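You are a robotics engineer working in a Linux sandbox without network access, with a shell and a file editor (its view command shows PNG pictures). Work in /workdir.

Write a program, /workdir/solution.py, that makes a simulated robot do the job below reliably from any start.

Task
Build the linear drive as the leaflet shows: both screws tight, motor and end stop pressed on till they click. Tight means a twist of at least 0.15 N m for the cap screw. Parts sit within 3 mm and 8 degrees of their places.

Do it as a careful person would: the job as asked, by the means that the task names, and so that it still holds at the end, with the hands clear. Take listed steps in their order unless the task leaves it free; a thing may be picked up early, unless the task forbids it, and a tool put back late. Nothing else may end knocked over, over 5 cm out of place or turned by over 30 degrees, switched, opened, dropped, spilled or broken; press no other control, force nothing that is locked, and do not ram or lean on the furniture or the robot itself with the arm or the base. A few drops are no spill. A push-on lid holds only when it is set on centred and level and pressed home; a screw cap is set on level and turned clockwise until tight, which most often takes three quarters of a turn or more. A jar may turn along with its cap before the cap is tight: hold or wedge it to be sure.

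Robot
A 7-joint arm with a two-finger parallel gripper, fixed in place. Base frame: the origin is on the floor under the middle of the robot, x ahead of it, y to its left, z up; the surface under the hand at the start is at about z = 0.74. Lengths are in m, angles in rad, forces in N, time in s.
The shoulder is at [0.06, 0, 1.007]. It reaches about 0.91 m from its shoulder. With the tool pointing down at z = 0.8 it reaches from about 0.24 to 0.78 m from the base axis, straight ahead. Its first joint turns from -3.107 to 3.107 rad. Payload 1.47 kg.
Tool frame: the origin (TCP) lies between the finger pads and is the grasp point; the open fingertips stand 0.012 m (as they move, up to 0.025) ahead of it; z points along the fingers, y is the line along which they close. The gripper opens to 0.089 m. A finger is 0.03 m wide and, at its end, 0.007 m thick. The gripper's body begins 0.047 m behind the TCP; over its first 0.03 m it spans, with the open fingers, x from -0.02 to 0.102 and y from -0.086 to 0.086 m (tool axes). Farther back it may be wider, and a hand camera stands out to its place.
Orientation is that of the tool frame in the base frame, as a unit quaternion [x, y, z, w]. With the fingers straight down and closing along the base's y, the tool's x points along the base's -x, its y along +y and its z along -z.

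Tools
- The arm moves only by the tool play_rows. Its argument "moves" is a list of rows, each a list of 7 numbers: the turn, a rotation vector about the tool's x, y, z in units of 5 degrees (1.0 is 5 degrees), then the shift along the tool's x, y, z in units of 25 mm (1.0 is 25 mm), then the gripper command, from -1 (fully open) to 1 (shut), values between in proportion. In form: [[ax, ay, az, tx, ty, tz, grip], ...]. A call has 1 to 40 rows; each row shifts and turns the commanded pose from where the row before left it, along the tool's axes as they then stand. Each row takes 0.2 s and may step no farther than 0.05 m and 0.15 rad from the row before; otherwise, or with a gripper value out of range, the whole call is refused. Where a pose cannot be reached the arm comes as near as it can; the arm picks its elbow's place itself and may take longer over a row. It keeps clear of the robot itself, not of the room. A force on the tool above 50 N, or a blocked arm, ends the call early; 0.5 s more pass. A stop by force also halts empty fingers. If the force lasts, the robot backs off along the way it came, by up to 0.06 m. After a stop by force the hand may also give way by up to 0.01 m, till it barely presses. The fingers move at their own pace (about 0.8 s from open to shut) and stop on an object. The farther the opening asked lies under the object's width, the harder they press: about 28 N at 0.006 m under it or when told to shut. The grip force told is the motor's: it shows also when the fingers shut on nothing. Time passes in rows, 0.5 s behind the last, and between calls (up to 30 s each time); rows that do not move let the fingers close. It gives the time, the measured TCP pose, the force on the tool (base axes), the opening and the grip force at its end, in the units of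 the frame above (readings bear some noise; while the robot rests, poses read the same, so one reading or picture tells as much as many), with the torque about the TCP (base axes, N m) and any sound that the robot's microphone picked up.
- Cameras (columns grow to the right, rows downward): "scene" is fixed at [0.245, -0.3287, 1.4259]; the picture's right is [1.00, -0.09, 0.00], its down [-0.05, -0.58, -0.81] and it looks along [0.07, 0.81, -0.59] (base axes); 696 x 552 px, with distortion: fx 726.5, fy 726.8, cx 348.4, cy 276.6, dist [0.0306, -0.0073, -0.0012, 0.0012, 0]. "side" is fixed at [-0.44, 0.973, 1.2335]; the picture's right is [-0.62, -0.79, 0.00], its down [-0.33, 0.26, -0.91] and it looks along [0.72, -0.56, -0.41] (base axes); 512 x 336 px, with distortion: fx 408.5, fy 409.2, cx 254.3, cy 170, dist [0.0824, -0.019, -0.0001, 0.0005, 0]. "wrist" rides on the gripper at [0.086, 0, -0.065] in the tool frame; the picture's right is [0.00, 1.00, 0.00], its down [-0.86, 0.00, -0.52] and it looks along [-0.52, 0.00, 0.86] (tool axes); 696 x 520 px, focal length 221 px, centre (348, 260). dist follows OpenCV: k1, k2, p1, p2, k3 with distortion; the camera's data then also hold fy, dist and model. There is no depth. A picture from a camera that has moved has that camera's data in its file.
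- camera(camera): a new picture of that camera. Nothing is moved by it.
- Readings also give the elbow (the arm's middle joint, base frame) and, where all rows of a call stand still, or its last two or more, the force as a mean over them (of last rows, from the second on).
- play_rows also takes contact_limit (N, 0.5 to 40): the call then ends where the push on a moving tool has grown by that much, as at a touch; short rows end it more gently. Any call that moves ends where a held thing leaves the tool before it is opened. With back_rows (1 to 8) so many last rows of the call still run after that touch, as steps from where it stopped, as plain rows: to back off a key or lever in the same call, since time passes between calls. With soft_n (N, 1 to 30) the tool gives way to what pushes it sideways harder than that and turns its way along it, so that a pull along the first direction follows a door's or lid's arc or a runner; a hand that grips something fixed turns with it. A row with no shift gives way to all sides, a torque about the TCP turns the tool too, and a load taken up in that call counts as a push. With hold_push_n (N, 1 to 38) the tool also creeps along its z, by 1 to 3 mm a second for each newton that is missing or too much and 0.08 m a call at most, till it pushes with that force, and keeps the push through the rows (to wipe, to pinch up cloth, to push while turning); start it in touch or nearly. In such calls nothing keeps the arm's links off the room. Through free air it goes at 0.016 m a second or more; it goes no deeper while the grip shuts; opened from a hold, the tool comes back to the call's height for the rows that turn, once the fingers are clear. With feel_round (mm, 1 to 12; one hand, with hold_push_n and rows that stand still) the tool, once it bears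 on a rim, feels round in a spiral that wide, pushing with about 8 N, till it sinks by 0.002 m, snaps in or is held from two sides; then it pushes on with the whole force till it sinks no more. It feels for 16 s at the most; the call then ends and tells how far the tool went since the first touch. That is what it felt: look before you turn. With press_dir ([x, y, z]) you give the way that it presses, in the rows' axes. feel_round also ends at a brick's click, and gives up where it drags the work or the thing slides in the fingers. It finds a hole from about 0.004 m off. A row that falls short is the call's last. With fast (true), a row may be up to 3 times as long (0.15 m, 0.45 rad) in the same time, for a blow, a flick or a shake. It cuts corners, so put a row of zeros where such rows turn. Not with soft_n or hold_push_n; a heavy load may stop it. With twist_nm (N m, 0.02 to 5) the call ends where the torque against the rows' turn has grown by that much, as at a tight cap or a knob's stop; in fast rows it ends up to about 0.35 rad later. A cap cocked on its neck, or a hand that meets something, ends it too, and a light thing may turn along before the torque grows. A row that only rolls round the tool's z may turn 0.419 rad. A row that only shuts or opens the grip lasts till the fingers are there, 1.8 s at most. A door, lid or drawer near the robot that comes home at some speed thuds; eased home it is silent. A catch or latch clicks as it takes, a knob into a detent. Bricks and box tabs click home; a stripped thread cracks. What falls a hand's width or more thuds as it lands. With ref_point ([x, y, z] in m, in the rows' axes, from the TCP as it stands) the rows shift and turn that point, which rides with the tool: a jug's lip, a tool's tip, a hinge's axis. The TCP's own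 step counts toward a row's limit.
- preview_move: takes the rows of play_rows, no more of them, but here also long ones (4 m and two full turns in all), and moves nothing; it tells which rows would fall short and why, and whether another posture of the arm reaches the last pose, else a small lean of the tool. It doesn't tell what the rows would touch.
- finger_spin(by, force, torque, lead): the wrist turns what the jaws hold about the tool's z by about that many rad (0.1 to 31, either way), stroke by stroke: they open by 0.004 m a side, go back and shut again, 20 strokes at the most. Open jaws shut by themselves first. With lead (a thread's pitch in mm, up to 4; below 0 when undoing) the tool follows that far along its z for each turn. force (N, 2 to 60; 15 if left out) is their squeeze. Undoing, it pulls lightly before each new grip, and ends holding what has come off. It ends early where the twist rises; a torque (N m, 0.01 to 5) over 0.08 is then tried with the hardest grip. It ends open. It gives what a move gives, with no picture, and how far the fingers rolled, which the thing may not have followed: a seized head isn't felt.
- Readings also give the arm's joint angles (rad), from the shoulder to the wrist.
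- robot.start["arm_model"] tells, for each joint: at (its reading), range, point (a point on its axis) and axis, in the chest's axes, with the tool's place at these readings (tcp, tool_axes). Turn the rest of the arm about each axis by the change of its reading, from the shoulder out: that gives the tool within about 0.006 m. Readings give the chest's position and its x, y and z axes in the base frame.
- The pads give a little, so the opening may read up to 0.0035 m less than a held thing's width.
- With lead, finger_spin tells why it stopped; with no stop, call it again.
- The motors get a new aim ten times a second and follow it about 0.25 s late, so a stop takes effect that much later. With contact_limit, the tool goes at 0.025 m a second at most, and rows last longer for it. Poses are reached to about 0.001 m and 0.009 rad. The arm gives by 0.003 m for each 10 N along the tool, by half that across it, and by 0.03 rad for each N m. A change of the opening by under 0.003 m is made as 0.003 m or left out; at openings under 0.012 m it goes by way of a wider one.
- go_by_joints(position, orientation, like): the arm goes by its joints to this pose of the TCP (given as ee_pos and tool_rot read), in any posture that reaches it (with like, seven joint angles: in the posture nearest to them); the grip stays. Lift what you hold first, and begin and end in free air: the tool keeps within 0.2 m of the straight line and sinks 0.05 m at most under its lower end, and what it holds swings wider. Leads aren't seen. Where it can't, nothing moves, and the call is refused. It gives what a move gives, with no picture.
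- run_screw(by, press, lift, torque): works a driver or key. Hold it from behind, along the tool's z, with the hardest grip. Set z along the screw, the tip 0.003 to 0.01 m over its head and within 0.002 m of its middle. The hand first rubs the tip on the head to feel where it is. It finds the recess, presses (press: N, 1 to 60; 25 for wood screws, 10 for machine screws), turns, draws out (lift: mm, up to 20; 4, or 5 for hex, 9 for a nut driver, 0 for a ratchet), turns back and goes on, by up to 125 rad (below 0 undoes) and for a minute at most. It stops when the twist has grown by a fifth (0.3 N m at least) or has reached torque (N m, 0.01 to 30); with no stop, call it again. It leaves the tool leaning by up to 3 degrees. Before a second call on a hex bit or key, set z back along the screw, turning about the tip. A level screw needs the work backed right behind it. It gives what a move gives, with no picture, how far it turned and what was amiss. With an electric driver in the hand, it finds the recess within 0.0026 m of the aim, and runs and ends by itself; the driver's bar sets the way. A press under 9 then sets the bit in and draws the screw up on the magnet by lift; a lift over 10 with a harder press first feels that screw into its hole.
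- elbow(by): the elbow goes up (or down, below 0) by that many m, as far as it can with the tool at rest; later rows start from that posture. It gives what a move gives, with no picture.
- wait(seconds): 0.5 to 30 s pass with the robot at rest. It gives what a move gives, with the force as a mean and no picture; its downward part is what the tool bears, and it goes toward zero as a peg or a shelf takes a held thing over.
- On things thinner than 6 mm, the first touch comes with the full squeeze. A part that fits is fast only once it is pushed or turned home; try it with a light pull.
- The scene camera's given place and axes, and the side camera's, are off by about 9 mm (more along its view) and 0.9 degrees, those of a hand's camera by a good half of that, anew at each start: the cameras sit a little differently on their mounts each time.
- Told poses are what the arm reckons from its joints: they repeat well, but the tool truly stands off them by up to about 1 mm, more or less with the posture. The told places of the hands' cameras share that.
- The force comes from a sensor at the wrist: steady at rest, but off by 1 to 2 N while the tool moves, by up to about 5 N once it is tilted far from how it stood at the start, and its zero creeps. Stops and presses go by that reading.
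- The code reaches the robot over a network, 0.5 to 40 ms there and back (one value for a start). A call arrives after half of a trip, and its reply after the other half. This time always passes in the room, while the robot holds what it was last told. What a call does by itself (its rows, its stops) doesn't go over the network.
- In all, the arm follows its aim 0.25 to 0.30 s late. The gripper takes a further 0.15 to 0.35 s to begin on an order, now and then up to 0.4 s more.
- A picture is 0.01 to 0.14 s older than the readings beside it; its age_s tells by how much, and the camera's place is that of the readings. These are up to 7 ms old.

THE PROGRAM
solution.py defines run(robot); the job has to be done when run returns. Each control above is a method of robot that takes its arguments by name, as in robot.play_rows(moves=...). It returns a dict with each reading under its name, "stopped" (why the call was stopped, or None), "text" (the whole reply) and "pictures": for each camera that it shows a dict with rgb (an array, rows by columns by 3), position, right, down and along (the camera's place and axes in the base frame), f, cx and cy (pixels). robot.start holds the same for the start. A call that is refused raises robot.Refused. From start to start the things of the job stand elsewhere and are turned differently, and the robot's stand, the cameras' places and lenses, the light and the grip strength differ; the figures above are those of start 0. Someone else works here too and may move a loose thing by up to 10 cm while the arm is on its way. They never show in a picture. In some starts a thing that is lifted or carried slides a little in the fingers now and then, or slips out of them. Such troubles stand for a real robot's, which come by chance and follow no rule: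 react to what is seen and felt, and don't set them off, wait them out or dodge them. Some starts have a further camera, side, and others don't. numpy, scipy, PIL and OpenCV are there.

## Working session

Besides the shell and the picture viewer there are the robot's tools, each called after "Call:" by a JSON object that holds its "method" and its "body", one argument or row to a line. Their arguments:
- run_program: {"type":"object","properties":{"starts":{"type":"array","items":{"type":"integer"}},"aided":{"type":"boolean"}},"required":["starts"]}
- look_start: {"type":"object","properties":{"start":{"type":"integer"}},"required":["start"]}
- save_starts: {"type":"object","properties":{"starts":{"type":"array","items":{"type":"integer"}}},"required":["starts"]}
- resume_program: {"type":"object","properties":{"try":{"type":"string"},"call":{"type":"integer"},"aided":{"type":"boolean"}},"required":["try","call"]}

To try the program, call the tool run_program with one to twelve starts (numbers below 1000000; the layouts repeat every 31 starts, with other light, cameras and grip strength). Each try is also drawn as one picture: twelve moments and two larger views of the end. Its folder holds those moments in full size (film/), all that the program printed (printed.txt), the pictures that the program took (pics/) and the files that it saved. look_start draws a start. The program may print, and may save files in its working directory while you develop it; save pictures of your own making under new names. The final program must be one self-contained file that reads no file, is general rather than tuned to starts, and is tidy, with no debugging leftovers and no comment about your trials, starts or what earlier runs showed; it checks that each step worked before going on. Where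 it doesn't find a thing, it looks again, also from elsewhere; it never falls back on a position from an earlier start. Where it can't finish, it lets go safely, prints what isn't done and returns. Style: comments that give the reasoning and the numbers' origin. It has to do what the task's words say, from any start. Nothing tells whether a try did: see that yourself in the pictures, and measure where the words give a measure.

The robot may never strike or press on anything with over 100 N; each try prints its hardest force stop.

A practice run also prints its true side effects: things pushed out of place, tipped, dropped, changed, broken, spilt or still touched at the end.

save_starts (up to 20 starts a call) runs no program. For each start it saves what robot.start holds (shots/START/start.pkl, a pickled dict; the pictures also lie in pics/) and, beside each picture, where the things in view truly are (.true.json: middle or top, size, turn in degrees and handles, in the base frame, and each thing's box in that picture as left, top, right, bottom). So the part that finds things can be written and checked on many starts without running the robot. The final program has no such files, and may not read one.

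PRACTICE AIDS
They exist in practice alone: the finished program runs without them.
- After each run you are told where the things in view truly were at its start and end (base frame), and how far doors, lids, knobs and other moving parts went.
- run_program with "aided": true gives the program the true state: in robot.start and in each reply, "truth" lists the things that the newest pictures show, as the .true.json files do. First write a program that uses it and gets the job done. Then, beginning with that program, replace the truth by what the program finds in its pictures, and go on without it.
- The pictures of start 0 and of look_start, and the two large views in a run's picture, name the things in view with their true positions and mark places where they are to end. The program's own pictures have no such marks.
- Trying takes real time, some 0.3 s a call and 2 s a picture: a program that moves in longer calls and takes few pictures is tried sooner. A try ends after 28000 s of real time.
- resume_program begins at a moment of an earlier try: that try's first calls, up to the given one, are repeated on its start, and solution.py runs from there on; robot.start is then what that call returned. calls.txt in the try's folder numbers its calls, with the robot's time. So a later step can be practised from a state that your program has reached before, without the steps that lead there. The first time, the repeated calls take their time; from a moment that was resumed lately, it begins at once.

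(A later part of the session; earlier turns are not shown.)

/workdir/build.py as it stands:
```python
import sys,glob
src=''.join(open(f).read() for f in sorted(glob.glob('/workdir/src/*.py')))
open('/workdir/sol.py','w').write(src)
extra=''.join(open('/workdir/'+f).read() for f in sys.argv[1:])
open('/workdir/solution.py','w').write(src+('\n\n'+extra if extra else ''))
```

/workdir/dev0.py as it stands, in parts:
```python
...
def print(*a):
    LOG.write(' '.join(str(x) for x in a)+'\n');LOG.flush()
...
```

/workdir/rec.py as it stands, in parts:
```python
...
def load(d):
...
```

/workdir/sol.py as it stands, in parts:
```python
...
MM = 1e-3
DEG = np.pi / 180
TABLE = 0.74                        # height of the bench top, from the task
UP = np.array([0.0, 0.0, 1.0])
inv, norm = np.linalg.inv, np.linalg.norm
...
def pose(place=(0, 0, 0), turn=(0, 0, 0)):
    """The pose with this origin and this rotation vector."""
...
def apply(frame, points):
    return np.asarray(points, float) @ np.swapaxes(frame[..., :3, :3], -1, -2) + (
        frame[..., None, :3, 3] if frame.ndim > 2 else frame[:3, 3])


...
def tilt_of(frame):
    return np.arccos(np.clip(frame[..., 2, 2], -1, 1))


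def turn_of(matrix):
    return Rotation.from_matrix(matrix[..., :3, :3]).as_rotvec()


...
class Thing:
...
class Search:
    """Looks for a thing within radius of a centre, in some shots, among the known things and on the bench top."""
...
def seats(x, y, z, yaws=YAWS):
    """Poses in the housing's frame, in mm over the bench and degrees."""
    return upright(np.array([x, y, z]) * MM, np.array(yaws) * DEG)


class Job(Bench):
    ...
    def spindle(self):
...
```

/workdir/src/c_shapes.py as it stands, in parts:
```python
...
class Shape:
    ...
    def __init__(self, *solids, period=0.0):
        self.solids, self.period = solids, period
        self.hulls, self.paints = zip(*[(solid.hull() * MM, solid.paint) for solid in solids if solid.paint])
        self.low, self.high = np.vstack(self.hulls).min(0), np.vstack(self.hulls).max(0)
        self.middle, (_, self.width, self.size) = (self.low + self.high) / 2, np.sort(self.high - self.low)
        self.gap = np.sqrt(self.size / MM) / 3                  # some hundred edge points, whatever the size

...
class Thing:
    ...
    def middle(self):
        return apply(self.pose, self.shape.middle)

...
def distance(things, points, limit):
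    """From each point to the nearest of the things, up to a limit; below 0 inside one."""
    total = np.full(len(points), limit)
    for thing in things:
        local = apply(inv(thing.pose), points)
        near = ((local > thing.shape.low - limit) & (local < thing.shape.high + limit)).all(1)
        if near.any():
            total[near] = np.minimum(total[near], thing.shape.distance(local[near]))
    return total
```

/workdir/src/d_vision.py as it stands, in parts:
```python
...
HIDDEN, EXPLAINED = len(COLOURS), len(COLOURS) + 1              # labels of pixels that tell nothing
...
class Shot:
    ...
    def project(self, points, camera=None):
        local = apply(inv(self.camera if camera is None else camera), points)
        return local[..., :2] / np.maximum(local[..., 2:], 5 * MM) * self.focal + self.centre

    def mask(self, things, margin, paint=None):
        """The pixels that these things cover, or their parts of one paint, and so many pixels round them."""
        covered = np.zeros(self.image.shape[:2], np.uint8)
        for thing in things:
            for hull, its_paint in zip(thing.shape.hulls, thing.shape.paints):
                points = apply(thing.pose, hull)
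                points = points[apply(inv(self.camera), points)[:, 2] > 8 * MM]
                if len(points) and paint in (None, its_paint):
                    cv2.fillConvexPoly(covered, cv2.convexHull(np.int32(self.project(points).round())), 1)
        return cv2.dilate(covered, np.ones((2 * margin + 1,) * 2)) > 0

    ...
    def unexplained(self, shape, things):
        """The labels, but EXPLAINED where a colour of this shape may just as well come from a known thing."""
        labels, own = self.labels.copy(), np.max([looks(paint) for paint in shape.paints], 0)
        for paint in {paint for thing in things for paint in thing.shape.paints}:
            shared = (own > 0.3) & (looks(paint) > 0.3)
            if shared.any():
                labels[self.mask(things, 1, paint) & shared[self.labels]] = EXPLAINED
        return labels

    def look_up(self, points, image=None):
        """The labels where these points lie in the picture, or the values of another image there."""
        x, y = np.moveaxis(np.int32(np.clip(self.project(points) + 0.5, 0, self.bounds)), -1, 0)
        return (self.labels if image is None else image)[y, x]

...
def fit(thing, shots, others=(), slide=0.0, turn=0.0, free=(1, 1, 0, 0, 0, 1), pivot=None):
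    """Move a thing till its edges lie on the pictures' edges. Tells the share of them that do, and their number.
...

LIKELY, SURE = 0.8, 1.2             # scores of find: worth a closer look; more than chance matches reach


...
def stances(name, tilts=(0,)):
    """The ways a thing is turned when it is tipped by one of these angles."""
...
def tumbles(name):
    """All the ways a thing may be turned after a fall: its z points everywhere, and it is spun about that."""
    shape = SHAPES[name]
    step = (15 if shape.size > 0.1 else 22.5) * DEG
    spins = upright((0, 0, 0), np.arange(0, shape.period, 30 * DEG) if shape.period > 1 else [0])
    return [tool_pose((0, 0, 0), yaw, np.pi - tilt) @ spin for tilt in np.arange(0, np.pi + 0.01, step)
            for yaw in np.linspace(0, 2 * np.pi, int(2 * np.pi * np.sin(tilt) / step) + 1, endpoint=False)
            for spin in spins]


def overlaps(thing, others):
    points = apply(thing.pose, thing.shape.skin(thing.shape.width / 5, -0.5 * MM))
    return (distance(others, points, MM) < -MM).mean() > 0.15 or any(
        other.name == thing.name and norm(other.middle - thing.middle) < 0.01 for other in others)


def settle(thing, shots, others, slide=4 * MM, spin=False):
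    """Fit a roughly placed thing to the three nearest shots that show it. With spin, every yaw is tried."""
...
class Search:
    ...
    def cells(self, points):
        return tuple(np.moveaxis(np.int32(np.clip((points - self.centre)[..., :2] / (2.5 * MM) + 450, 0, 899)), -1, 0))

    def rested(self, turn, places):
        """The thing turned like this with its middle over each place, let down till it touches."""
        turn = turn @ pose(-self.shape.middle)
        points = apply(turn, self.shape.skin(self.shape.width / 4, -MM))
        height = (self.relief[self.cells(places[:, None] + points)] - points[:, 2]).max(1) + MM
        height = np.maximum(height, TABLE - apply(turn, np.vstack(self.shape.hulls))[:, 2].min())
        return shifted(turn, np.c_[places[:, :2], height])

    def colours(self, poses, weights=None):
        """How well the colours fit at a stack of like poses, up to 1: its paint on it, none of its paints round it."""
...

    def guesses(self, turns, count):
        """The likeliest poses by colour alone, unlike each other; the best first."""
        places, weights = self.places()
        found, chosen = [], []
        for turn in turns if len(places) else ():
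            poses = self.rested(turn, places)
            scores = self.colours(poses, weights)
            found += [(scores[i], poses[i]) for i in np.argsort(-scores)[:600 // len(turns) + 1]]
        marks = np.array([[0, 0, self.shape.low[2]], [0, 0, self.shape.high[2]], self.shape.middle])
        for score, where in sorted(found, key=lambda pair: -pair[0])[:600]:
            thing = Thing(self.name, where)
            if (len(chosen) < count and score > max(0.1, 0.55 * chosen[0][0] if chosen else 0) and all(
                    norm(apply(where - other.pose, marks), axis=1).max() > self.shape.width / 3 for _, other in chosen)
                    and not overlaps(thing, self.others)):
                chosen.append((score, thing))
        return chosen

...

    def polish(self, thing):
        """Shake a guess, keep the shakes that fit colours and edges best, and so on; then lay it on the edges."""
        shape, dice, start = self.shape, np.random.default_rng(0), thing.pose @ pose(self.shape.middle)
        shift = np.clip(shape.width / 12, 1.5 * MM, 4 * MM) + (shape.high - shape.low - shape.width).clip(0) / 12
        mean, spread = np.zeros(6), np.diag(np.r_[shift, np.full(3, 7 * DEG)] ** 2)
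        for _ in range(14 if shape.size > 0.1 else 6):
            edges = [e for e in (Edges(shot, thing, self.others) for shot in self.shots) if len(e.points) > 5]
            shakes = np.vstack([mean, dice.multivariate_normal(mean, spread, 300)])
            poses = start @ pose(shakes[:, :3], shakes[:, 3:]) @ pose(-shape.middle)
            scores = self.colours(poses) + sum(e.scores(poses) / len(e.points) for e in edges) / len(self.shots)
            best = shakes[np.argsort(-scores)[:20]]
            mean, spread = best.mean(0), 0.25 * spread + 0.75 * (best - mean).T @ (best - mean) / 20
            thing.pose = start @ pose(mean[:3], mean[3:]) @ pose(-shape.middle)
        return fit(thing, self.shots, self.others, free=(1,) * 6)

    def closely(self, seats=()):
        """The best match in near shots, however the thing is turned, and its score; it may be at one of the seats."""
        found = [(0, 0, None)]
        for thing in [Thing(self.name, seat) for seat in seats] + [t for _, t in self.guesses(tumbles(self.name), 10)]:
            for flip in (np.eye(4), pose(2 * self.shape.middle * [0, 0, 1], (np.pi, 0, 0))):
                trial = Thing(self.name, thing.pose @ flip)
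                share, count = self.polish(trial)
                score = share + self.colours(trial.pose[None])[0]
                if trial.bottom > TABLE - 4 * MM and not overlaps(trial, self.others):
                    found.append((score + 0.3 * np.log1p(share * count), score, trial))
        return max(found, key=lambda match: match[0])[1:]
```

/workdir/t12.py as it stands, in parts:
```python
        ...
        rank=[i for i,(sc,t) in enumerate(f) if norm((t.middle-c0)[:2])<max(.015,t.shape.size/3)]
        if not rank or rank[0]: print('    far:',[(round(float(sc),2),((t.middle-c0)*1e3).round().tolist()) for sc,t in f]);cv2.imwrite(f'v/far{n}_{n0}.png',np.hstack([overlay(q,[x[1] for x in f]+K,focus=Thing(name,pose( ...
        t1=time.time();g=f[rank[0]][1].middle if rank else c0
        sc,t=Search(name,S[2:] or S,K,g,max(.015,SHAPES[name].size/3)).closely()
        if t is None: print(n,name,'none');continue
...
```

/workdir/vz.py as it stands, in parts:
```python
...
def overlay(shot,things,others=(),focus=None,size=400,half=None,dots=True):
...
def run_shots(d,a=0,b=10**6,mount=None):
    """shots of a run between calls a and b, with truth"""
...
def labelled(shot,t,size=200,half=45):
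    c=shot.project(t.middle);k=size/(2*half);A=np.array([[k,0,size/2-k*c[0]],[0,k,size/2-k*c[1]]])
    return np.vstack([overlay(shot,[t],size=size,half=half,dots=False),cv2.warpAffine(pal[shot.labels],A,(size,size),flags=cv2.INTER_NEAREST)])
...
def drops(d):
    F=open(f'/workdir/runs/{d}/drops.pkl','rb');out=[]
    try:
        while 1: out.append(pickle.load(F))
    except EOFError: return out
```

View /workdir/v/a.png

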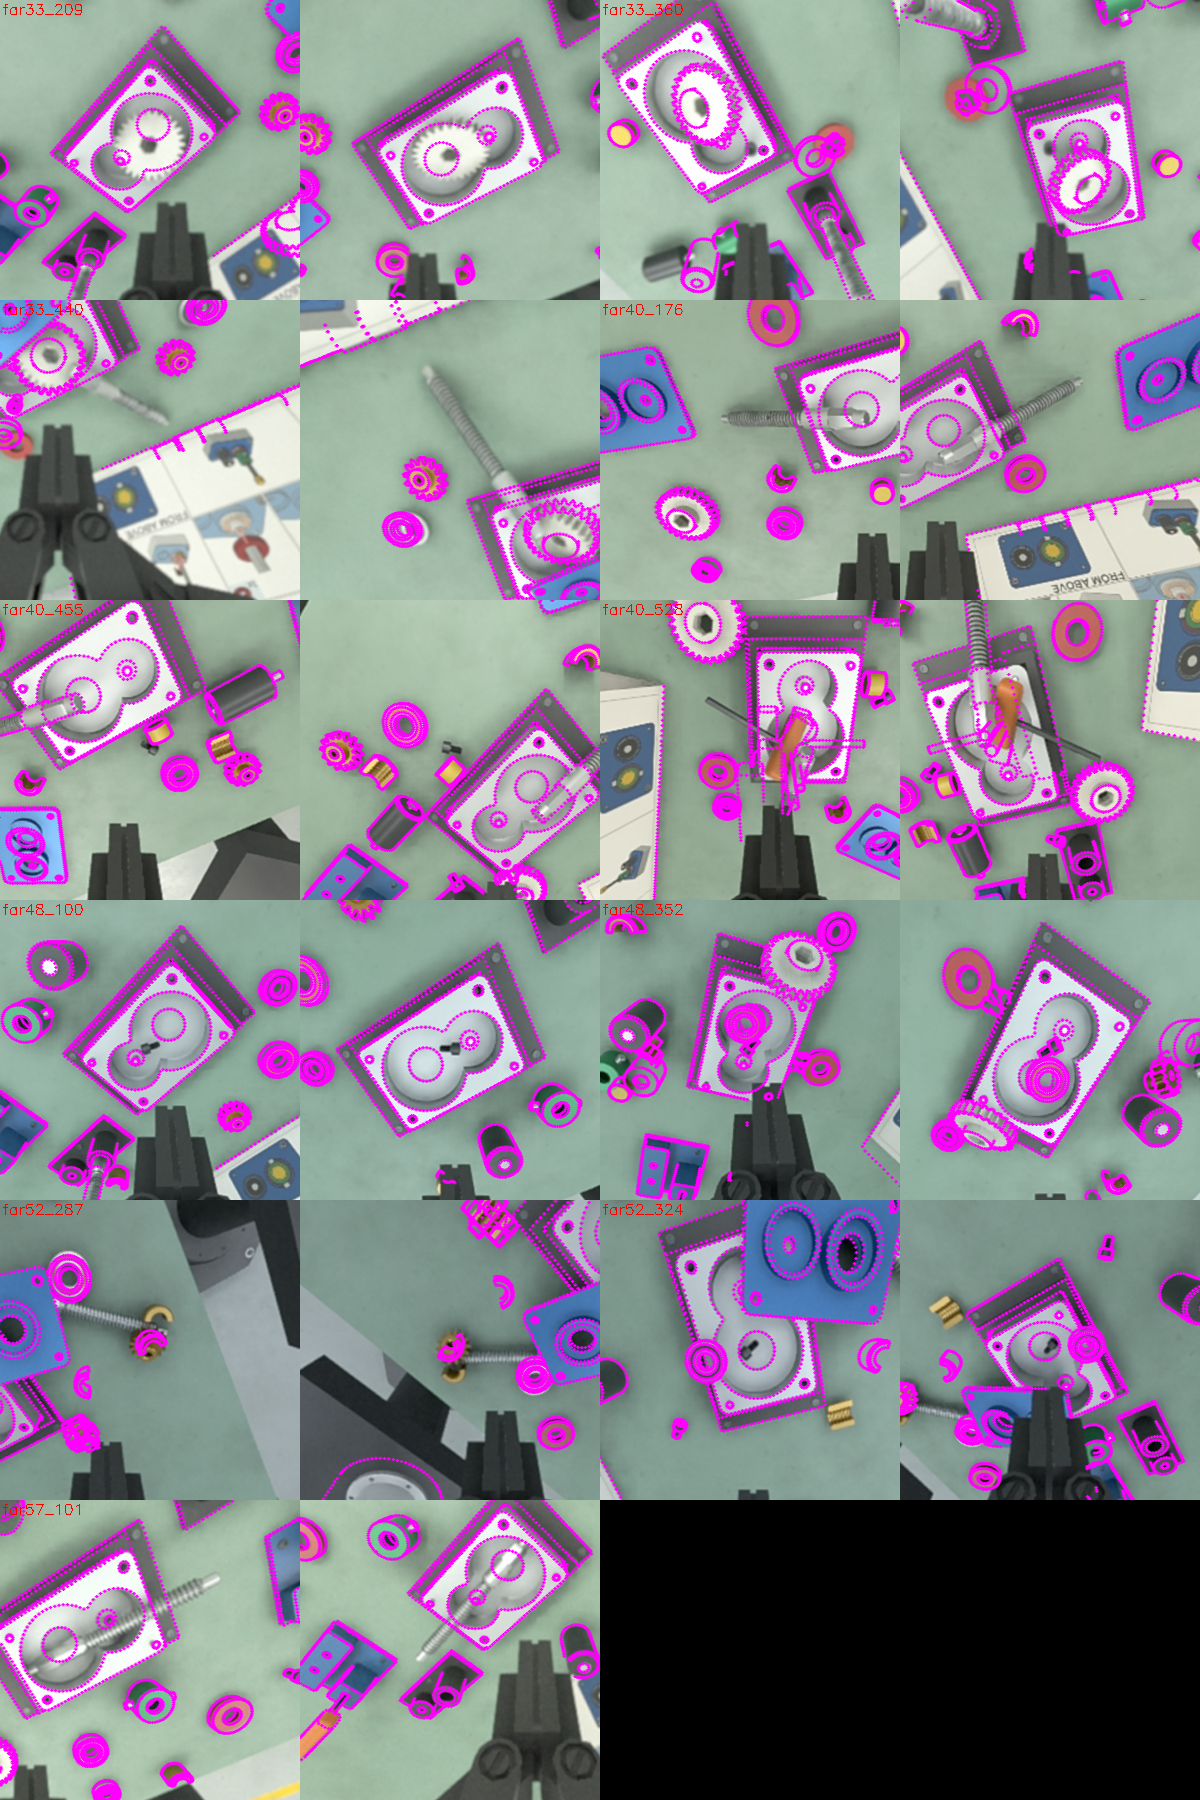

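```bash
cd /workdir; python - <<'E'
s=open('src/d_vision.py').read()
s=s.replace("    step = (15 if shape.size > 0.1 else 22.5) * DEG\n","    step = 22.5 * DEG if shape.size < 0.1 else np.clip(shape.width / shape.size, 9 * DEG, 15 * DEG)\n")
s=s.replace("labels[self.mask(things, 1, paint) & shared[self.labels]] = EXPLAINED","labels[self.mask(things, 8 if paint == \"print\" else 1, paint) & shared[self.labels]] = EXPLAINED")
a=s.index('    def guesses(');b=s.index('    def polish(')
s=s[:a]+'''    def guesses(self, turns, count, apart):
        """The likeliest poses by colour alone, the best first; their axes lie that far apart somewhere."""
        places, weights = self.places()
        found, chosen = [], []
        for turn in turns if len(places) else ():
            poses = self.rested(turn, places)
            scores = self.colours(poses, weights)
            found += [(scores[i], poses[i]) for i in np.argsort(-scores)[:3000 // len(turns) + 1]]
        ends = np.array([[0, 0, self.shape.low[2]], [0, 0, self.shape.high[2]]])
        for score, where in sorted(found, key=lambda pair: -pair[0])[:2000]:
            if len(chosen) == count or score < max(0.1, 0.55 * chosen[0][0] if chosen else 0):
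                break
            gaps = [norm(apply(where, ends) - apply(other.pose, ends[::way]), axis=1).max()
                    for _, other in chosen for way in (1, -1)]
            if min(gaps, default=1) > apart and not overlaps(Thing(self.name, where), self.others):
                chosen.append((score, Thing(self.name, where)))
        return chosen

    def roughly(self, turns=None):
        """Matches with the thing upright or in one of these stances, the best first; colours and edges score 1 each."""
        found, size = [], self.shape.size
        for colour, thing in self.guesses(turns or stances(self.name), 6, np.clip(size, 0.02, 0.05)):
            share = settle(thing, self.shots, self.others, max(4 * MM, size / 12), size > 0.1 and thing.upright)
            if not overlaps(thing, self.others):
                found.append((colour + share, thing))
        return sorted(found, key=lambda pair: -pair[0])

'''+s[b:]
s=s.replace('''            best = shakes[np.argsort(-scores)[:20]]
''','''            sunk = np.maximum(TABLE - MM - apply(poses, np.vstack(shape.hulls))[..., 2].min(1), 0)
            best = shakes[np.argsort(30 * sunk - scores)[:20]]
''')
s=s.replace('''    def closely(self, seats=()):
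        """The best match in near shots, however the thing is turned, and its score; it may be at one of the seats."""
        found = [(0, 0, None)]
        for thing in [Thing(self.name, seat) for seat in seats] + [t for _, t in self.guesses(tumbles(self.name), 10)]:
            for flip in (np.eye(4), pose(2 * self.shape.middle * [0, 0, 1], (np.pi, 0, 0))):
                trial = Thing(self.name, thing.pose @ flip)
''','''    def closely(self, hint):
        """The best match in near shots and its score, however the thing is turned; hint is a pose that it may have."""
        found = [(0, 0, None)]
        for where in [hint] + [t.pose for _, t in self.guesses(tumbles(self.name), 8, self.shape.width / 4)]:
            for flip in (np.eye(4), pose(2 * self.shape.middle * [0, 0, 1], (np.pi, 0, 0))):
                trial = Thing(self.name, where @ flip)
''')
open('src/d_vision.py','w').write(s)
s=open('t12.py').read()
s=s.replace(".closely()",".closely(f[rank[0]][1].pose if rank else pose(c0+[.03,0,.03]))")
s=s.replace("        rank=[i","        f=sorted([(sc-.3*(norm((t.middle-start)[:2])/.25)**2,t) for sc,t in f],key=lambda p:-p[0])\n        rank=[i")
s=s.replace("print('    far:',[(round(float(sc),2),((t.middle-c0)*1e3).round().tolist()) for sc,t in f]);","print('    far:',[(round(float(sc),2),((t.middle-c0)*1e3).round().tolist()) for sc,t in f[:2]]);")
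open('t12.py','w').write(s)
E
rm v/bad* v/far*_*.png; python build.py; (timeout 570 python t12.py 40,57,31 spindle,screw,endstop > a.txt 2>&1) &  timeout 570 python t12.py 48,52,33 spindle,screw,gear > b.txt 2>&1; wait; cat a.txt b.txt
```

```text
    far: [(0.69, [108.0, 143.0, -34.0]), (0.67, [6.0, -3.0, 10.0])]
40 spindle        far #1 0.67 (0.69) close 3 1.24 err [ 1.  0. -1.] tilt 116/116 4+16s 
40 screw          far #0 1.05 (1.05) close 3 1.27 err [ 0. -1. -1.] tilt 52/51 1+5s 
40 end stop       far #0 1.36 (1.36) close 3 1.61 err [ 0.  1. -0.] tilt 89/90 0+5s 
40 screw          far #0 1.33 (1.33) close 3 1.45 err [-0.  0. -0.] tilt 89/89 1+5s 
57 spindle        far #0 0.72 (0.72) close 3 0.78 err [-7. 18.  4.] tilt 79/75 3+15s BAD
57 screw          far #0 1.44 (1.44) close 3 1.79 err [ 0.  1. -0.] tilt 2/0 0+6s 
57 end stop       far #0 1.05 (1.05) close 3 1.82 err [ 1.  2. -1.] tilt 170/180 0+5s BAD
57 screw          far #0 1.34 (1.34) close 3 1.59 err [ 1.  1. -2.] tilt 77/75 1+7s 
31 screw          far #0 1.10 (1.10) close 3 1.78 err [-1. -0.  0.] tilt 2/0 1+5s 
31 end stop       far #0 1.34 (1.34) close 3 1.65 err [-1.  0. -2.] tilt 1/0 0+5s 
31 spindle        far #0 0.89 (0.89) close 3 0.89 err [ 8. -6. 19.] tilt 104/91 2+18s BAD
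    far: [(0.79, [-149.0, 88.0, 14.0]), (0.67, [-140.0, 269.0, -6.0])]
48 screw          far MISS (0.79) close 3 1.19 err [ 0. -0. -0.] tilt 77/76 2+6s 
48 spindle        far #0 1.08 (1.08) close 3 1.21 err [ 1. -0. -1.] tilt 0/0 3+21s 
48 gear           far #0 0.96 (0.96) close 3 1.64 err [1. 0. 0.] tilt 46/47 1+13s 
    far: [(0.83, [71.0, -10.0, -12.0]), (0.77, [96.0, -14.0, -9.0])]
48 screw          far MISS (0.83) close 3 0.97 err [-3. -3. 12.] tilt 166/76 1+5s BAD
52 screw          far #0 1.40 (1.40) close 3 1.63 err [ 1.  0. -1.] tilt 76/76 0+5s 
52 spindle        far #0 0.79 (0.79) close 3 0.98 err [1. 3. 1.] tilt 91/91 2+18s BAD
52 gear           far #0 1.53 (1.53) close 3 1.80 err [0. 0. 0.] tilt 0/0 1+15s 
    far: [(0.9, [-88.0, -44.0, 43.0]), (0.8, [-96.0, -48.0, 27.0])]
52 screw          far MISS (0.90) close 3 1.18 err [ 0. -0. -1.] tilt 74/76 1+6s 
33 screw          far #0 1.30 (1.30) close 3 1.43 err [-0. -0. -2.] tilt 178/180 1+6s 
    far: [(0.32, [84.0, 206.0, 1.0]), (0.25, [26.0, 263.0, 1.0])]
33 gear           far MISS (0.32) close 3 1.23 err [ 0. -0. -1.] tilt 149/149 2+13s 
    far: [(0.8, [91.0, 12.0, -38.0]), (0.64, [-47.0, -182.0, -51.0])]
33 screw          far MISS (0.80) close 3 1.20 err [ 0. -0. -1.] tilt 4/0 1+5s 
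33 spindle        far #0 0.71 (0.71) close 3 1.09 err [ 0.  0. -0.] tilt 112/112 3+22s 
```

```bash
cd /workdir; cat > t9.py <<'E'
from vz import *
rows=[]
for n in (31,52,57):
  for name,n0,n1,start,c,mount,oth in drops(f'024_start{n}'):
    if name=='spindle':
        K=[Thing(a,b) for a,b,_ in oth];S=run_shots(f'024_start{n}',n0,n1,mount)[2:];c0=np.array(c['centre'])
        Q=Search(name,S,K,c0,.06);G=Q.guesses(tumbles(name),8,.005)
        for sc,t in G:
            a=(t.middle-c0)*1e3;tl=np.degrees(tilt_of(t.pose));y=np.degrees(np.arctan2(t.pose[1,2],t.pose[0,2]));r=Q.polish(t)
            print(n,'%.2f'%sc,a.round(),'%.0f %.0f ->'%(tl,y),((t.middle-c0)*1e3).round(),'%.0f %.0f'%(np.degrees(tilt_of(t.pose)),np.degrees(np.arctan2(t.pose[1,2],t.pose[0,2]))),'%.2f %d col %.2f'%(*r,Q.colours(t.pose[None])[0]))
        if n!=57: rows.append(np.hstack([np.hstack([overlay(q,[t],size=200,half=110,focus=Thing('ring',pose(c0)),dots=False),labelled(q,Thing('ring',pose(c0)),200,110)[200:]]) for q in S]))
cv2.imwrite('v/a.png',np.vstack(rows))
E
python t9.py
```

```text
31 0.49 [ 9. -0. 26.] 72 55 -> [13.  3. 21.] 74 55 0.30 328 col 0.41
31 0.49 [-3. -0.  1.] 90 -114 -> [-3. -5. -3.] 92 -120 0.31 311 col 0.67
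31 0.47 [-6. -9.  1.] 90 -114 -> [-3. -5. -3.] 91 -120 0.30 313 col 0.66
31 0.47 [11. -3. 24.] 108 -129 -> [ 7. -7. 19.] 103 -126 0.33 327 col 0.51
31 0.46 [-0. 11.  1.] 90 61 -> [-0.  5. -2.] 89 63 0.38 313 col 0.62
31 0.45 [-14. -17.   1.] 90 61 -> [-0.  5. -3.] 89 63 0.38 318 col 0.65
31 0.44 [-20. -31.   1.] 90 -123 -> [ 1. -2. -1.] 92 -122 0.34 308 col 0.59
31 0.44 [11. -0. 19.] 99 -126 -> [ 7. -7. 19.] 104 -126 0.36 327 col 0.51
52 0.52 [-6. -0. 69.] 36 135 -> [-2. -0. 73.] 35 139 0.22 243 col 0.37
52 0.50 [-9.  3. 60.] 45 137 -> [-6. -0. 72.] 35 136 0.26 247 col 0.49
52 0.49 [-0. -6. 69.] 36 135 -> [-1. -3. 75.] 30 138 0.26 230 col 0.42
52 0.48 [ 26. -20.   1.] 90 -44 -> [ 4. -0. -0.] 90 -45 0.41 287 col 0.53
52 0.47 [ 6. -6. 12.] 99 -45 -> [ 6. -6.  3.] 85 -46 0.33 293 col 0.62
52 0.46 [14. -9.  1.] 90 140 -> [1. 3. 0.] 91 136 0.38 286 col 0.55
52 0.46 [ 34. -31.  13.] 81 -45 -> [ 4. -0.  0.] 90 -45 0.41 288 col 0.50
52 0.45 [ 31. -26.   1.] 90 -44 -> [ 4. -0. -0.] 90 -45 0.42 287 col 0.53
57 0.43 [ 29. -29.  16.] 81 -36 -> [-25.   9.  -1.] 77 -36 0.40 295 col 0.41
57 0.42 [ 40. -26.  21.] 135 -99 -> [ 39. -10.  34.] 139 -114 0.26 282 col 0.38
57 0.40 [ 26. -26.  10.] 81 -36 -> [-30.  10.  -6.] 74 -34 0.41 267 col 0.41
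57 0.40 [ 31. -23.   9.] 108 138 -> [ -9.  14. -10.] 108 134 0.46 268 col 0.42
57 0.39 [ 31. -26.  11.] 72 -37 -> [-7.  9. -3.] 75 -45 0.52 319 col 0.42
57 0.39 [ 26. -31.  21.] 81 -27 -> [-23.  -1.   3.] 79 -33 0.35 292 col 0.42
57 0.39 [ 40. -26.  35.] 36 75 -> [ 34. -12.  50.] 36 42 0.33 248 col 0.37
57 0.39 [ 43. -20.  26.] 135 -112 -> [ 46. -16.  35.] 136 -107 0.28 294 col 0.40
```

View /workdir/v/a.png

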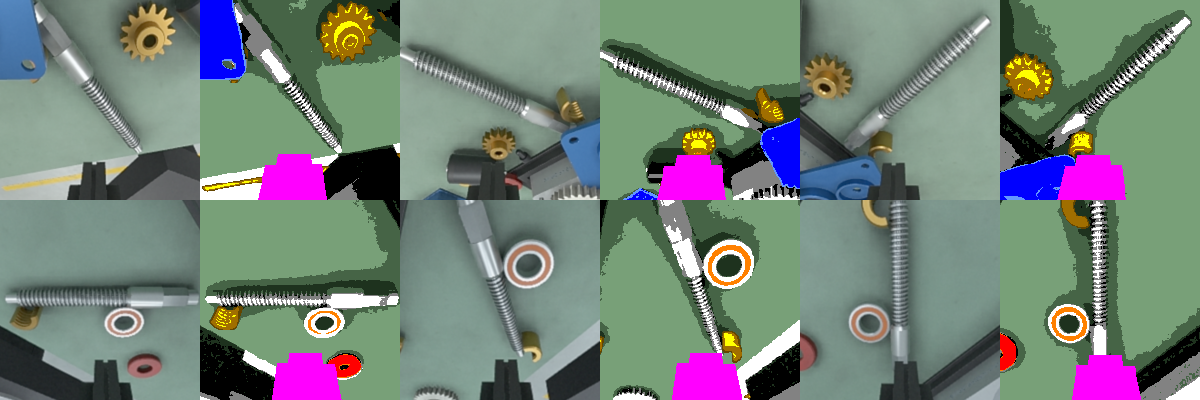

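```bash
cd /workdir; cat > t9.py <<'E'
from vz import *
for n,k in ((48,100),(52,324),(33,360)):
  for name,n0,n1,start,c,mount,oth in drops(f'024_start{n}'):
    if n0==k:
        K=[Thing(a,b) for a,b,_ in oth];S=run_shots(f'024_start{n}',n0,n1,mount)[:2];c0=np.array(c['centre']);T=pickle.load(open(f'v/d{n}_{n0}.pkl','rb'))
        Q=Search(name,S,K,start,.27);P,W=Q.places();d=norm((P-c0)[:,:2],axis=1);print(len(P),d.min(),W[:,d.argmin()],'true',Q.colours(T[None]),overlaps(Thing(name,T),K))
        R=Q.rested(pose(turn=turn_of(T)),P[d<.004]);print(T[2,3],R[:,2,3],Q.colours(R))
        print([(round(s,2),(t.middle-c0).round(3)) for s,t in Q.guesses(stances(name,(0,90,180)),6,.02)])
E
python t9.py
```

```text
330 0.10616468804255272 [1. 1.] true [0.445] FalseTraceback (most recent call last):
  File "/workdir/t9.py", line 7, in <module>
    R=Q.rested(pose(turn=turn_of(T)),P[d<.004]);print(T[2,3],R[:,2,3],Q.colours(R))
                                                                      ~~~~~~~~~^^^
  File "/workdir/sol.py", line 768, in colours
    sight = (unit(away.mean(0)) if self.radius < 0.1 else UP) @ poses[0, :3, :3]
                                                                ~~~~~^^^^^^^^^^^
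IndexError: index 0 is out of bounds for axis 0 with size 0
```

```bash
cd /workdir; cat > t9.py <<'E'
from vz import *
rows=[]
for n,k in ((48,100),(52,324),(33,360)):
  for name,n0,n1,start,c,mount,oth in drops(f'024_start{n}'):
    if n0==k:
        K=[Thing(a,b) for a,b,_ in oth];S=run_shots(f'024_start{n}',n0,n1,mount)[:2];c0=np.array(c['centre']);T=pickle.load(open(f'v/d{n}_{n0}.pkl','rb'))
        Q=Search(name,S,K,start,.27)
        for q,l in zip(S,Q.labels): q.labels=l;rows.append(labelled(q,Thing(name,T),200,40))
cv2.imwrite('v/a.png',np.hstack(rows))
E
python t9.py
```

```text
(no output)
```

View /workdir/v/a.png

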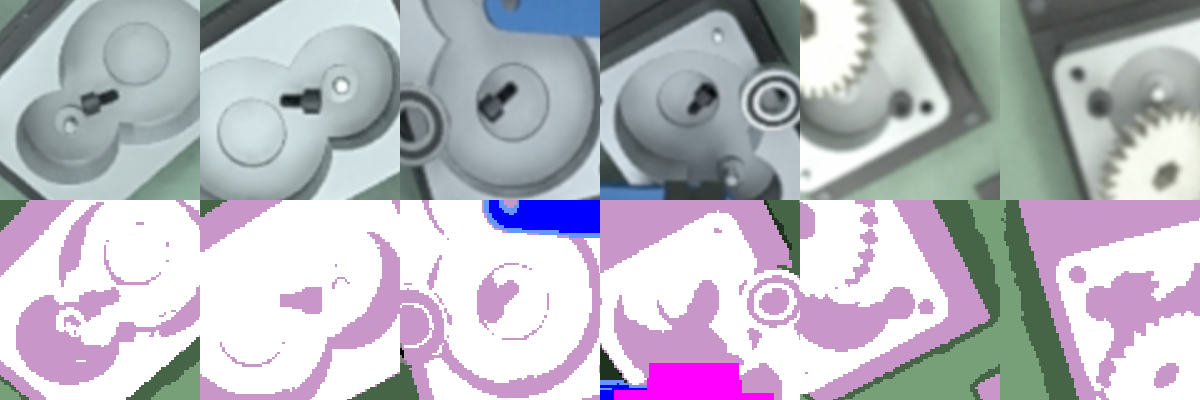

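```bash
cd /workdir; python - <<'E'
s=open('src/d_vision.py').read()
a=s.index('        for thing in things:\n            for hull, its_paint');b=s.index('        return cv2.dilate(covered')
s=s[:a]+'''        solids = [(apply(thing.pose, hull), its) for thing in things
                  for hull, its in zip(thing.shape.hulls, thing.shape.paints)]
        for points, its in sorted(solids, key=lambda solid: round(solid[0][:, 2].max(), 3)):    # high ones hide low
            points = points[apply(inv(self.camera), points)[:, 2] > 8 * MM]
            if len(points):
                corners = cv2.convexHull(np.int32(self.project(points).round()))
                cv2.fillConvexPoly(covered, corners, int(paint in (None, its)))
'''+s[b:]
a=s.index('    def closely(')
s=s[:a]+'''    def judge(self, thing, share, count):
        """A fit's rank and its score. Of two like fits, the one that accounts for more edges ranks higher."""
        score = share + self.colours(thing.pose[None])[0]
        possible = thing.bottom > TABLE - 4 * MM and not overlaps(thing, self.others)
        return (score + 0.3 * np.log1p(share * count)) * possible, score * possible, thing

    def closely(self, hint):
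        """The best match in near shots and its score, however the thing is turned; hint is a pose that it may have."""
        shape, found = self.shape, []
        for where in [hint] + [t.pose for _, t in self.guesses(tumbles(self.name), 8, shape.width / 4)]:
            for thing in Thing(self.name, where), Thing(self.name, where @ shape.flip):
                found.append(self.judge(thing, *self.polish(thing)))
        rank, score, thing = max(found, key=lambda match: match[0])
        if self.name in REVERSIBLE and thing.pose[2, 2] < 0 or self.name == "spindle" and self.wrong_end(thing):
            thing.pose = thing.pose @ shape.flip
        if abs(thing.pose[2, 2]) > 0.96:                        # nearly level most often means level
            level = pose(thing.middle, np.cross(thing.pose[:3, 2], UP) * np.sign(thing.pose[2, 2]))
            level = Thing(self.name, level @ pose(-thing.middle) @ thing.pose)
            level = self.judge(level, *fit(level, self.shots, self.others, free=(1, 1, 1, 0, 0, shape.period > 0)))
            if level[0] > rank - 0.04:
                _, score, thing = level
        ground = self.rested(pose(turn=turn_of(thing.pose)), thing.middle[None])[0]
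        if abs(ground[2, 3] - thing.pose[2, 3]) < 2.5 * MM:
            thing.pose = ground
        return score, thing

    def wrong_end(self, spindle):
        """The spindle's ends have much the same outline, but only the upper one shows the thread's stripes."""
        axis = apply(spindle.pose, np.outer(np.r_[15:58, 122:165] * MM, UP))
        stripes = sum(abs(np.diff(shot.look_up(axis, shot.image)[:, 1].reshape(2, -1))).clip(0, 30).sum(1)
                      for shot in self.shots if (shot.look_up(axis) != HIDDEN).all())
        return np.any(stripes) and stripes[0] > 1.3 * stripes[1]
'''
s=s.replace('''LIKELY, SURE = 0.8, 1.2             # scores of find: worth a closer look; more than chance matches reach
''','''SURE = 1.15                         # a score that chance matches don't reach
REVERSIBLE = ("black bearing", "orange bearing", "ring")
''')
open('src/d_vision.py','w').write(s)
s=open('src/c_shapes.py').read()
s=s.replace('''        self.gap = np.sqrt(''','''        self.flip = pose(2 * self.middle[2] * UP, (np.pi, 0, 0))
        self.gap = np.sqrt(''')
open('src/c_shapes.py','w').write(s)
E
rm -f v/bad* v/far*_*.png; python build.py; (timeout 575 python t12.py 40,57 > a.txt 2>&1) &  timeout 575 python t12.py 48,52 > b.txt 2>&1; wait; cat a.txt b.txt | grep -v "^  " | awk '{$1=$1};1' | cut -c1-90
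```

```text
40 half nut far #0 1.21 (1.21) close 3 1.77 err [ 0. -0. 0.] tilt 90/90 2+10s
40 motor far #0 1.52 (1.52) close 3 1.59 err [ 0. -1. -0.] tilt 90/90 1+9s
40 spindle far #1 0.67 (0.69) close 3 1.22 err [0. 0. 1.] tilt 116/116 3+19s
40 orange bearing far #0 1.61 (1.61) close 3 1.43 err [-0. -0. 0.] tilt 1/180 0+13s
40 cover far #0 1.31 (1.31) close 3 1.83 err [-0. 0. -0.] tilt 0/0 1+37s
40 gear far #0 1.60 (1.60) close 3 1.86 err [ 1. -0. -0.] tilt 4/4 1+13s
40 screw far #0 1.05 (1.05) close 3 1.27 err [ 0. -1. 1.] tilt 52/51 1+5s
40 end stop far #0 1.36 (1.36) close 3 1.61 err [0. 1. 0.] tilt 89/90 0+5s
40 black bearing far #0 1.52 (1.52) close 3 1.52 err [-0. 0. 1.] tilt 2/180 1+11s
40 screw far #0 1.33 (1.33) close 3 1.45 err [-0. 0. 0.] tilt 89/89 1+5s
40 pinion far #0 1.61 (1.61) close 3 1.72 err [ 0. -1. 0.] tilt 0/0 0+11s
40 key far #0 1.02 (1.02) close 3 1.45 err [ 2. -0. -0.] tilt 101/102 2+12s
57 spindle far #0 0.84 (0.84) close 3 0.95 err [-14. 15. -6.] tilt 75/75 3+16s BAD
57 half nut far #0 1.23 (1.23) close 3 1.54 err [-0. 1. 1.] tilt 92/90 1+7s
57 ring far #0 1.39 (1.39) close 3 1.54 err [1. 0. 0.] tilt 1/180 0+5s
57 pinion far #0 1.64 (1.64) close 3 1.80 err [0. 0. 0.] tilt 0/0 0+11s
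57 black bearing far #0 1.20 (1.20) close 3 1.38 err [-0. 1. -0.] tilt 28/31 1+9s
57 half nut far #0 1.51 (1.51) close 3 1.82 err [1. 0. 0.] tilt 180/180 0+6s
57 gear far #0 1.10 (1.10) close 3 1.58 err [0. 0. 0.] tilt 65/66 1+11s
57 screw far #0 1.44 (1.44) close 3 1.79 err [0. 1. 1.] tilt 2/0 1+4s
57 end stop far #0 1.05 (1.05) close 3 1.82 err [ 1. 2. -1.] tilt 170/180 0+5s BAD
57 motor far #0 1.42 (1.42) close 3 1.61 err [ 1. 1. -0.] tilt 91/90 1+6s
57 screw far #0 1.34 (1.34) close 3 1.59 err [ 1. 1. -2.] tilt 77/75 1+4s
57 orange bearing far #0 1.55 (1.55) close 3 1.61 err [-0. 1. 0.] tilt 1/0 1+10s
48 screw far #0 1.49 (1.49) close 3 1.62 err [ 0. -0. -0.] tilt 77/76 1+7s
48 spindle far #0 1.06 (1.06) close 3 1.23 err [1. 0. 0.] tilt 0/0 3+22s
48 ring far #0 1.54 (1.54) close 3 1.64 err [0. 0. 0.] tilt 0/180 0+7s
48 orange bearing far MISS (0.84) close 3 0.91 err [ 2. 1. -1.] tilt 13/0 3+14s BAD
48 gear far #0 0.96 (0.96) close 3 1.66 err [1. 0. 1.] tilt 46/47 1+14s
48 pinion far #0 1.16 (1.16) close 3 1.71 err [ 0. -0. -0.] tilt 131/131 1+12s
48 end stop far #0 0.90 (0.90) close 3 1.65 err [ 0. 0. -2.] tilt 2/0 0+6s
48 screw far #1 0.92 (0.98) close 3 1.18 err [-2. -4. 10.] tilt 120/76 2+5s BAD
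48 key far #0 1.04 (1.04) close 3 1.32 err [ 1. -1. -0.] tilt 87/87 1+14s
48 half nut far #0 1.24 (1.24) close 3 1.84 err [0. 1. 1.] tilt 90/90 1+8s
52 screw far #0 1.40 (1.40) close 3 1.63 err [1. 0. 0.] tilt 76/76 0+6s
52 black bearing far #0 0.99 (0.99) close 3 1.18 err [1. 0. 0.] tilt 0/0 1+11s
52 spindle far #0 0.79 (0.79) close 3 1.04 err [-1. 4. -1.] tilt 90/91 2+18s BAD
52 cover far #0 1.18 (1.18) close 3 1.70 err [ 0. 0. -1.] tilt 20/20 2+34s
52 gear far #0 1.53 (1.53) close 3 1.81 err [-0. 0. 1.] tilt 0/0 0+12s
52 pinion far #2 0.76 (1.05) close 3 1.35 err [-0. -1. -1.] tilt 31/32 1+11s
52 screw far #0 1.29 (1.29) close 3 1.53 err [ 0. -0. 1.] tilt 73/76 1+5s
52 ring far #0 1.62 (1.62) close 3 1.70 err [-0. 0. 1.] tilt 4/0 0+6s
52 key far #0 0.99 (0.99) close 3 1.54 err [-0. 0. 1.] tilt 91/95 1+12s
52 carriage far #0 0.99 (0.99) close 3 1.36 err [-0. -0. 0.] tilt 178/180 0+9s
52 end stop far #0 1.25 (1.25) close 3 1.60 err [0. 1. 0.] tilt 88/90 0+5s
52 motor far #0 1.46 (1.46) close 3 1.66 err [ 0. -0. -0.] tilt 90/90 1+6s
```

```bash
cd /workdir; python - <<'E'
s=open('src/d_vision.py').read()
a=s.index('        if abs(thing.pose[2, 2]) > 0.96:');b=s.index('        ground = self.rested(')
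s=s[:a]+'''        if abs(thing.pose[2, 2]) > 0.96:                        # nearly level is level, unless it lies on something
            level = pose(thing.middle, np.cross(thing.pose[:3, 2], UP) * np.sign(thing.pose[2, 2]))
            level = Thing(self.name, level @ pose(-thing.middle) @ thing.pose)
            level = self.judge(level, *fit(level, self.shots, self.others, free=(1, 1, 1, 0, 0, shape.period > 0)))
            even = np.ptp(self.relief[self.cells(apply(thing.pose, shape.hulls[0]))]) < MM
            if level[0] > rank - (0.3 if even or abs(thing.pose[2, 2]) > 0.997 else 0.04):
                _, score, thing = level
'''+s[b:]
open('src/d_vision.py','w').write(s)
E
cat x3.py; cat t8.py | head -30; ls runs/023_*/holds.pkl | wc -l; grep -h "picked w" runs/023_*/log.txt | awk '{print $3}' | sort | uniq -c | awk '{printf "%s:%s ",$2,$1}'
```

```text
def _ch(s,shot):
    keep=s.hold,s.hold_seen
    try: sh,seen=s.see_hold(shot,8*MM)
    except Exception as e: sh,seen=0,s.hold
    log('   ',_T(s),'hold w %.4f err'%s.arm.width,_err(s,s.held.name,s.arm.pose@s.hold),'share %.2f'%sh,(seen-s.hold_seen)[:3,3]*1e3)
    _pk.dump((s.robot.n,s.held.name,s.hold,s.hold_seen,s.mount,[(t.name,t.pose) for t in s.things]),_HF);_HF.flush()
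Bench.check_hold=_ch
_HF=open('holds.pkl','wb')
_pick1=Bench.pick
def _pick(s,*a,**k):
    _pick1(s,*a,**k);_ch(s,s.shoot())
Bench.pick=_pick
from t7 import *
j=world(0);arm=j.arm
t=j.the('ring');g=GRIPS['ring'];goals=j.housing.pose@seats(-20,0,68)
sp=j.the('spindle');sp.pose=j.housing.pose@seats(-20,0,12)[0]
way,goal,tj,pj=j.plan(t,g,goals,.132)
def test(target,joints):
    t0=time.time();R=j.routes(target);t1=time.time()
    for k,chain in enumerate(R):
        stops,room=j.hops(chain,joints)
        if room>.012: break
    print(k,len(R),'%.1f %.1fs'%(t1-t0,time.time()-t1),room,len(stops));print(np.c_[apply(inv(j.housing.pose),chain[:,:3,3]),j.lowest(chain)])
    arm.pose=target;arm.joints=arm.solve(target[None],joints)[0][0]
arm.width=.056
test(shifted(t.pose@g.tools[way],UP*.03),tj)
j.things.remove(t);j.held=t;j.hold=inv(g.tools[way]);arm.width=.046
test(shifted(goals[goal]@g.tools[way],UP*.132),pj)
10
0.0116:1 0.0127:2 0.0129:1 0.0132:2 0.0133:1 0.0156:3 0.0158:1 0.0160:1 0.0179:2 0.0180:1 0.0199:4 0.0201:3 0.0260:1 0.0261:1 0.0300:5 0.0336:1 0.0339:2 0.0340:3 0.0347:3 0.0348:2 0.0349:2 0.0374:1 0.0375:1 0.0400:1 0.0402:1 0.0417:1 0.0420:1 0.0421:1 0.0444:1 0.0448:1 0.0449:2 0.0456:3 0.0519:1 0.0520:1 
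```

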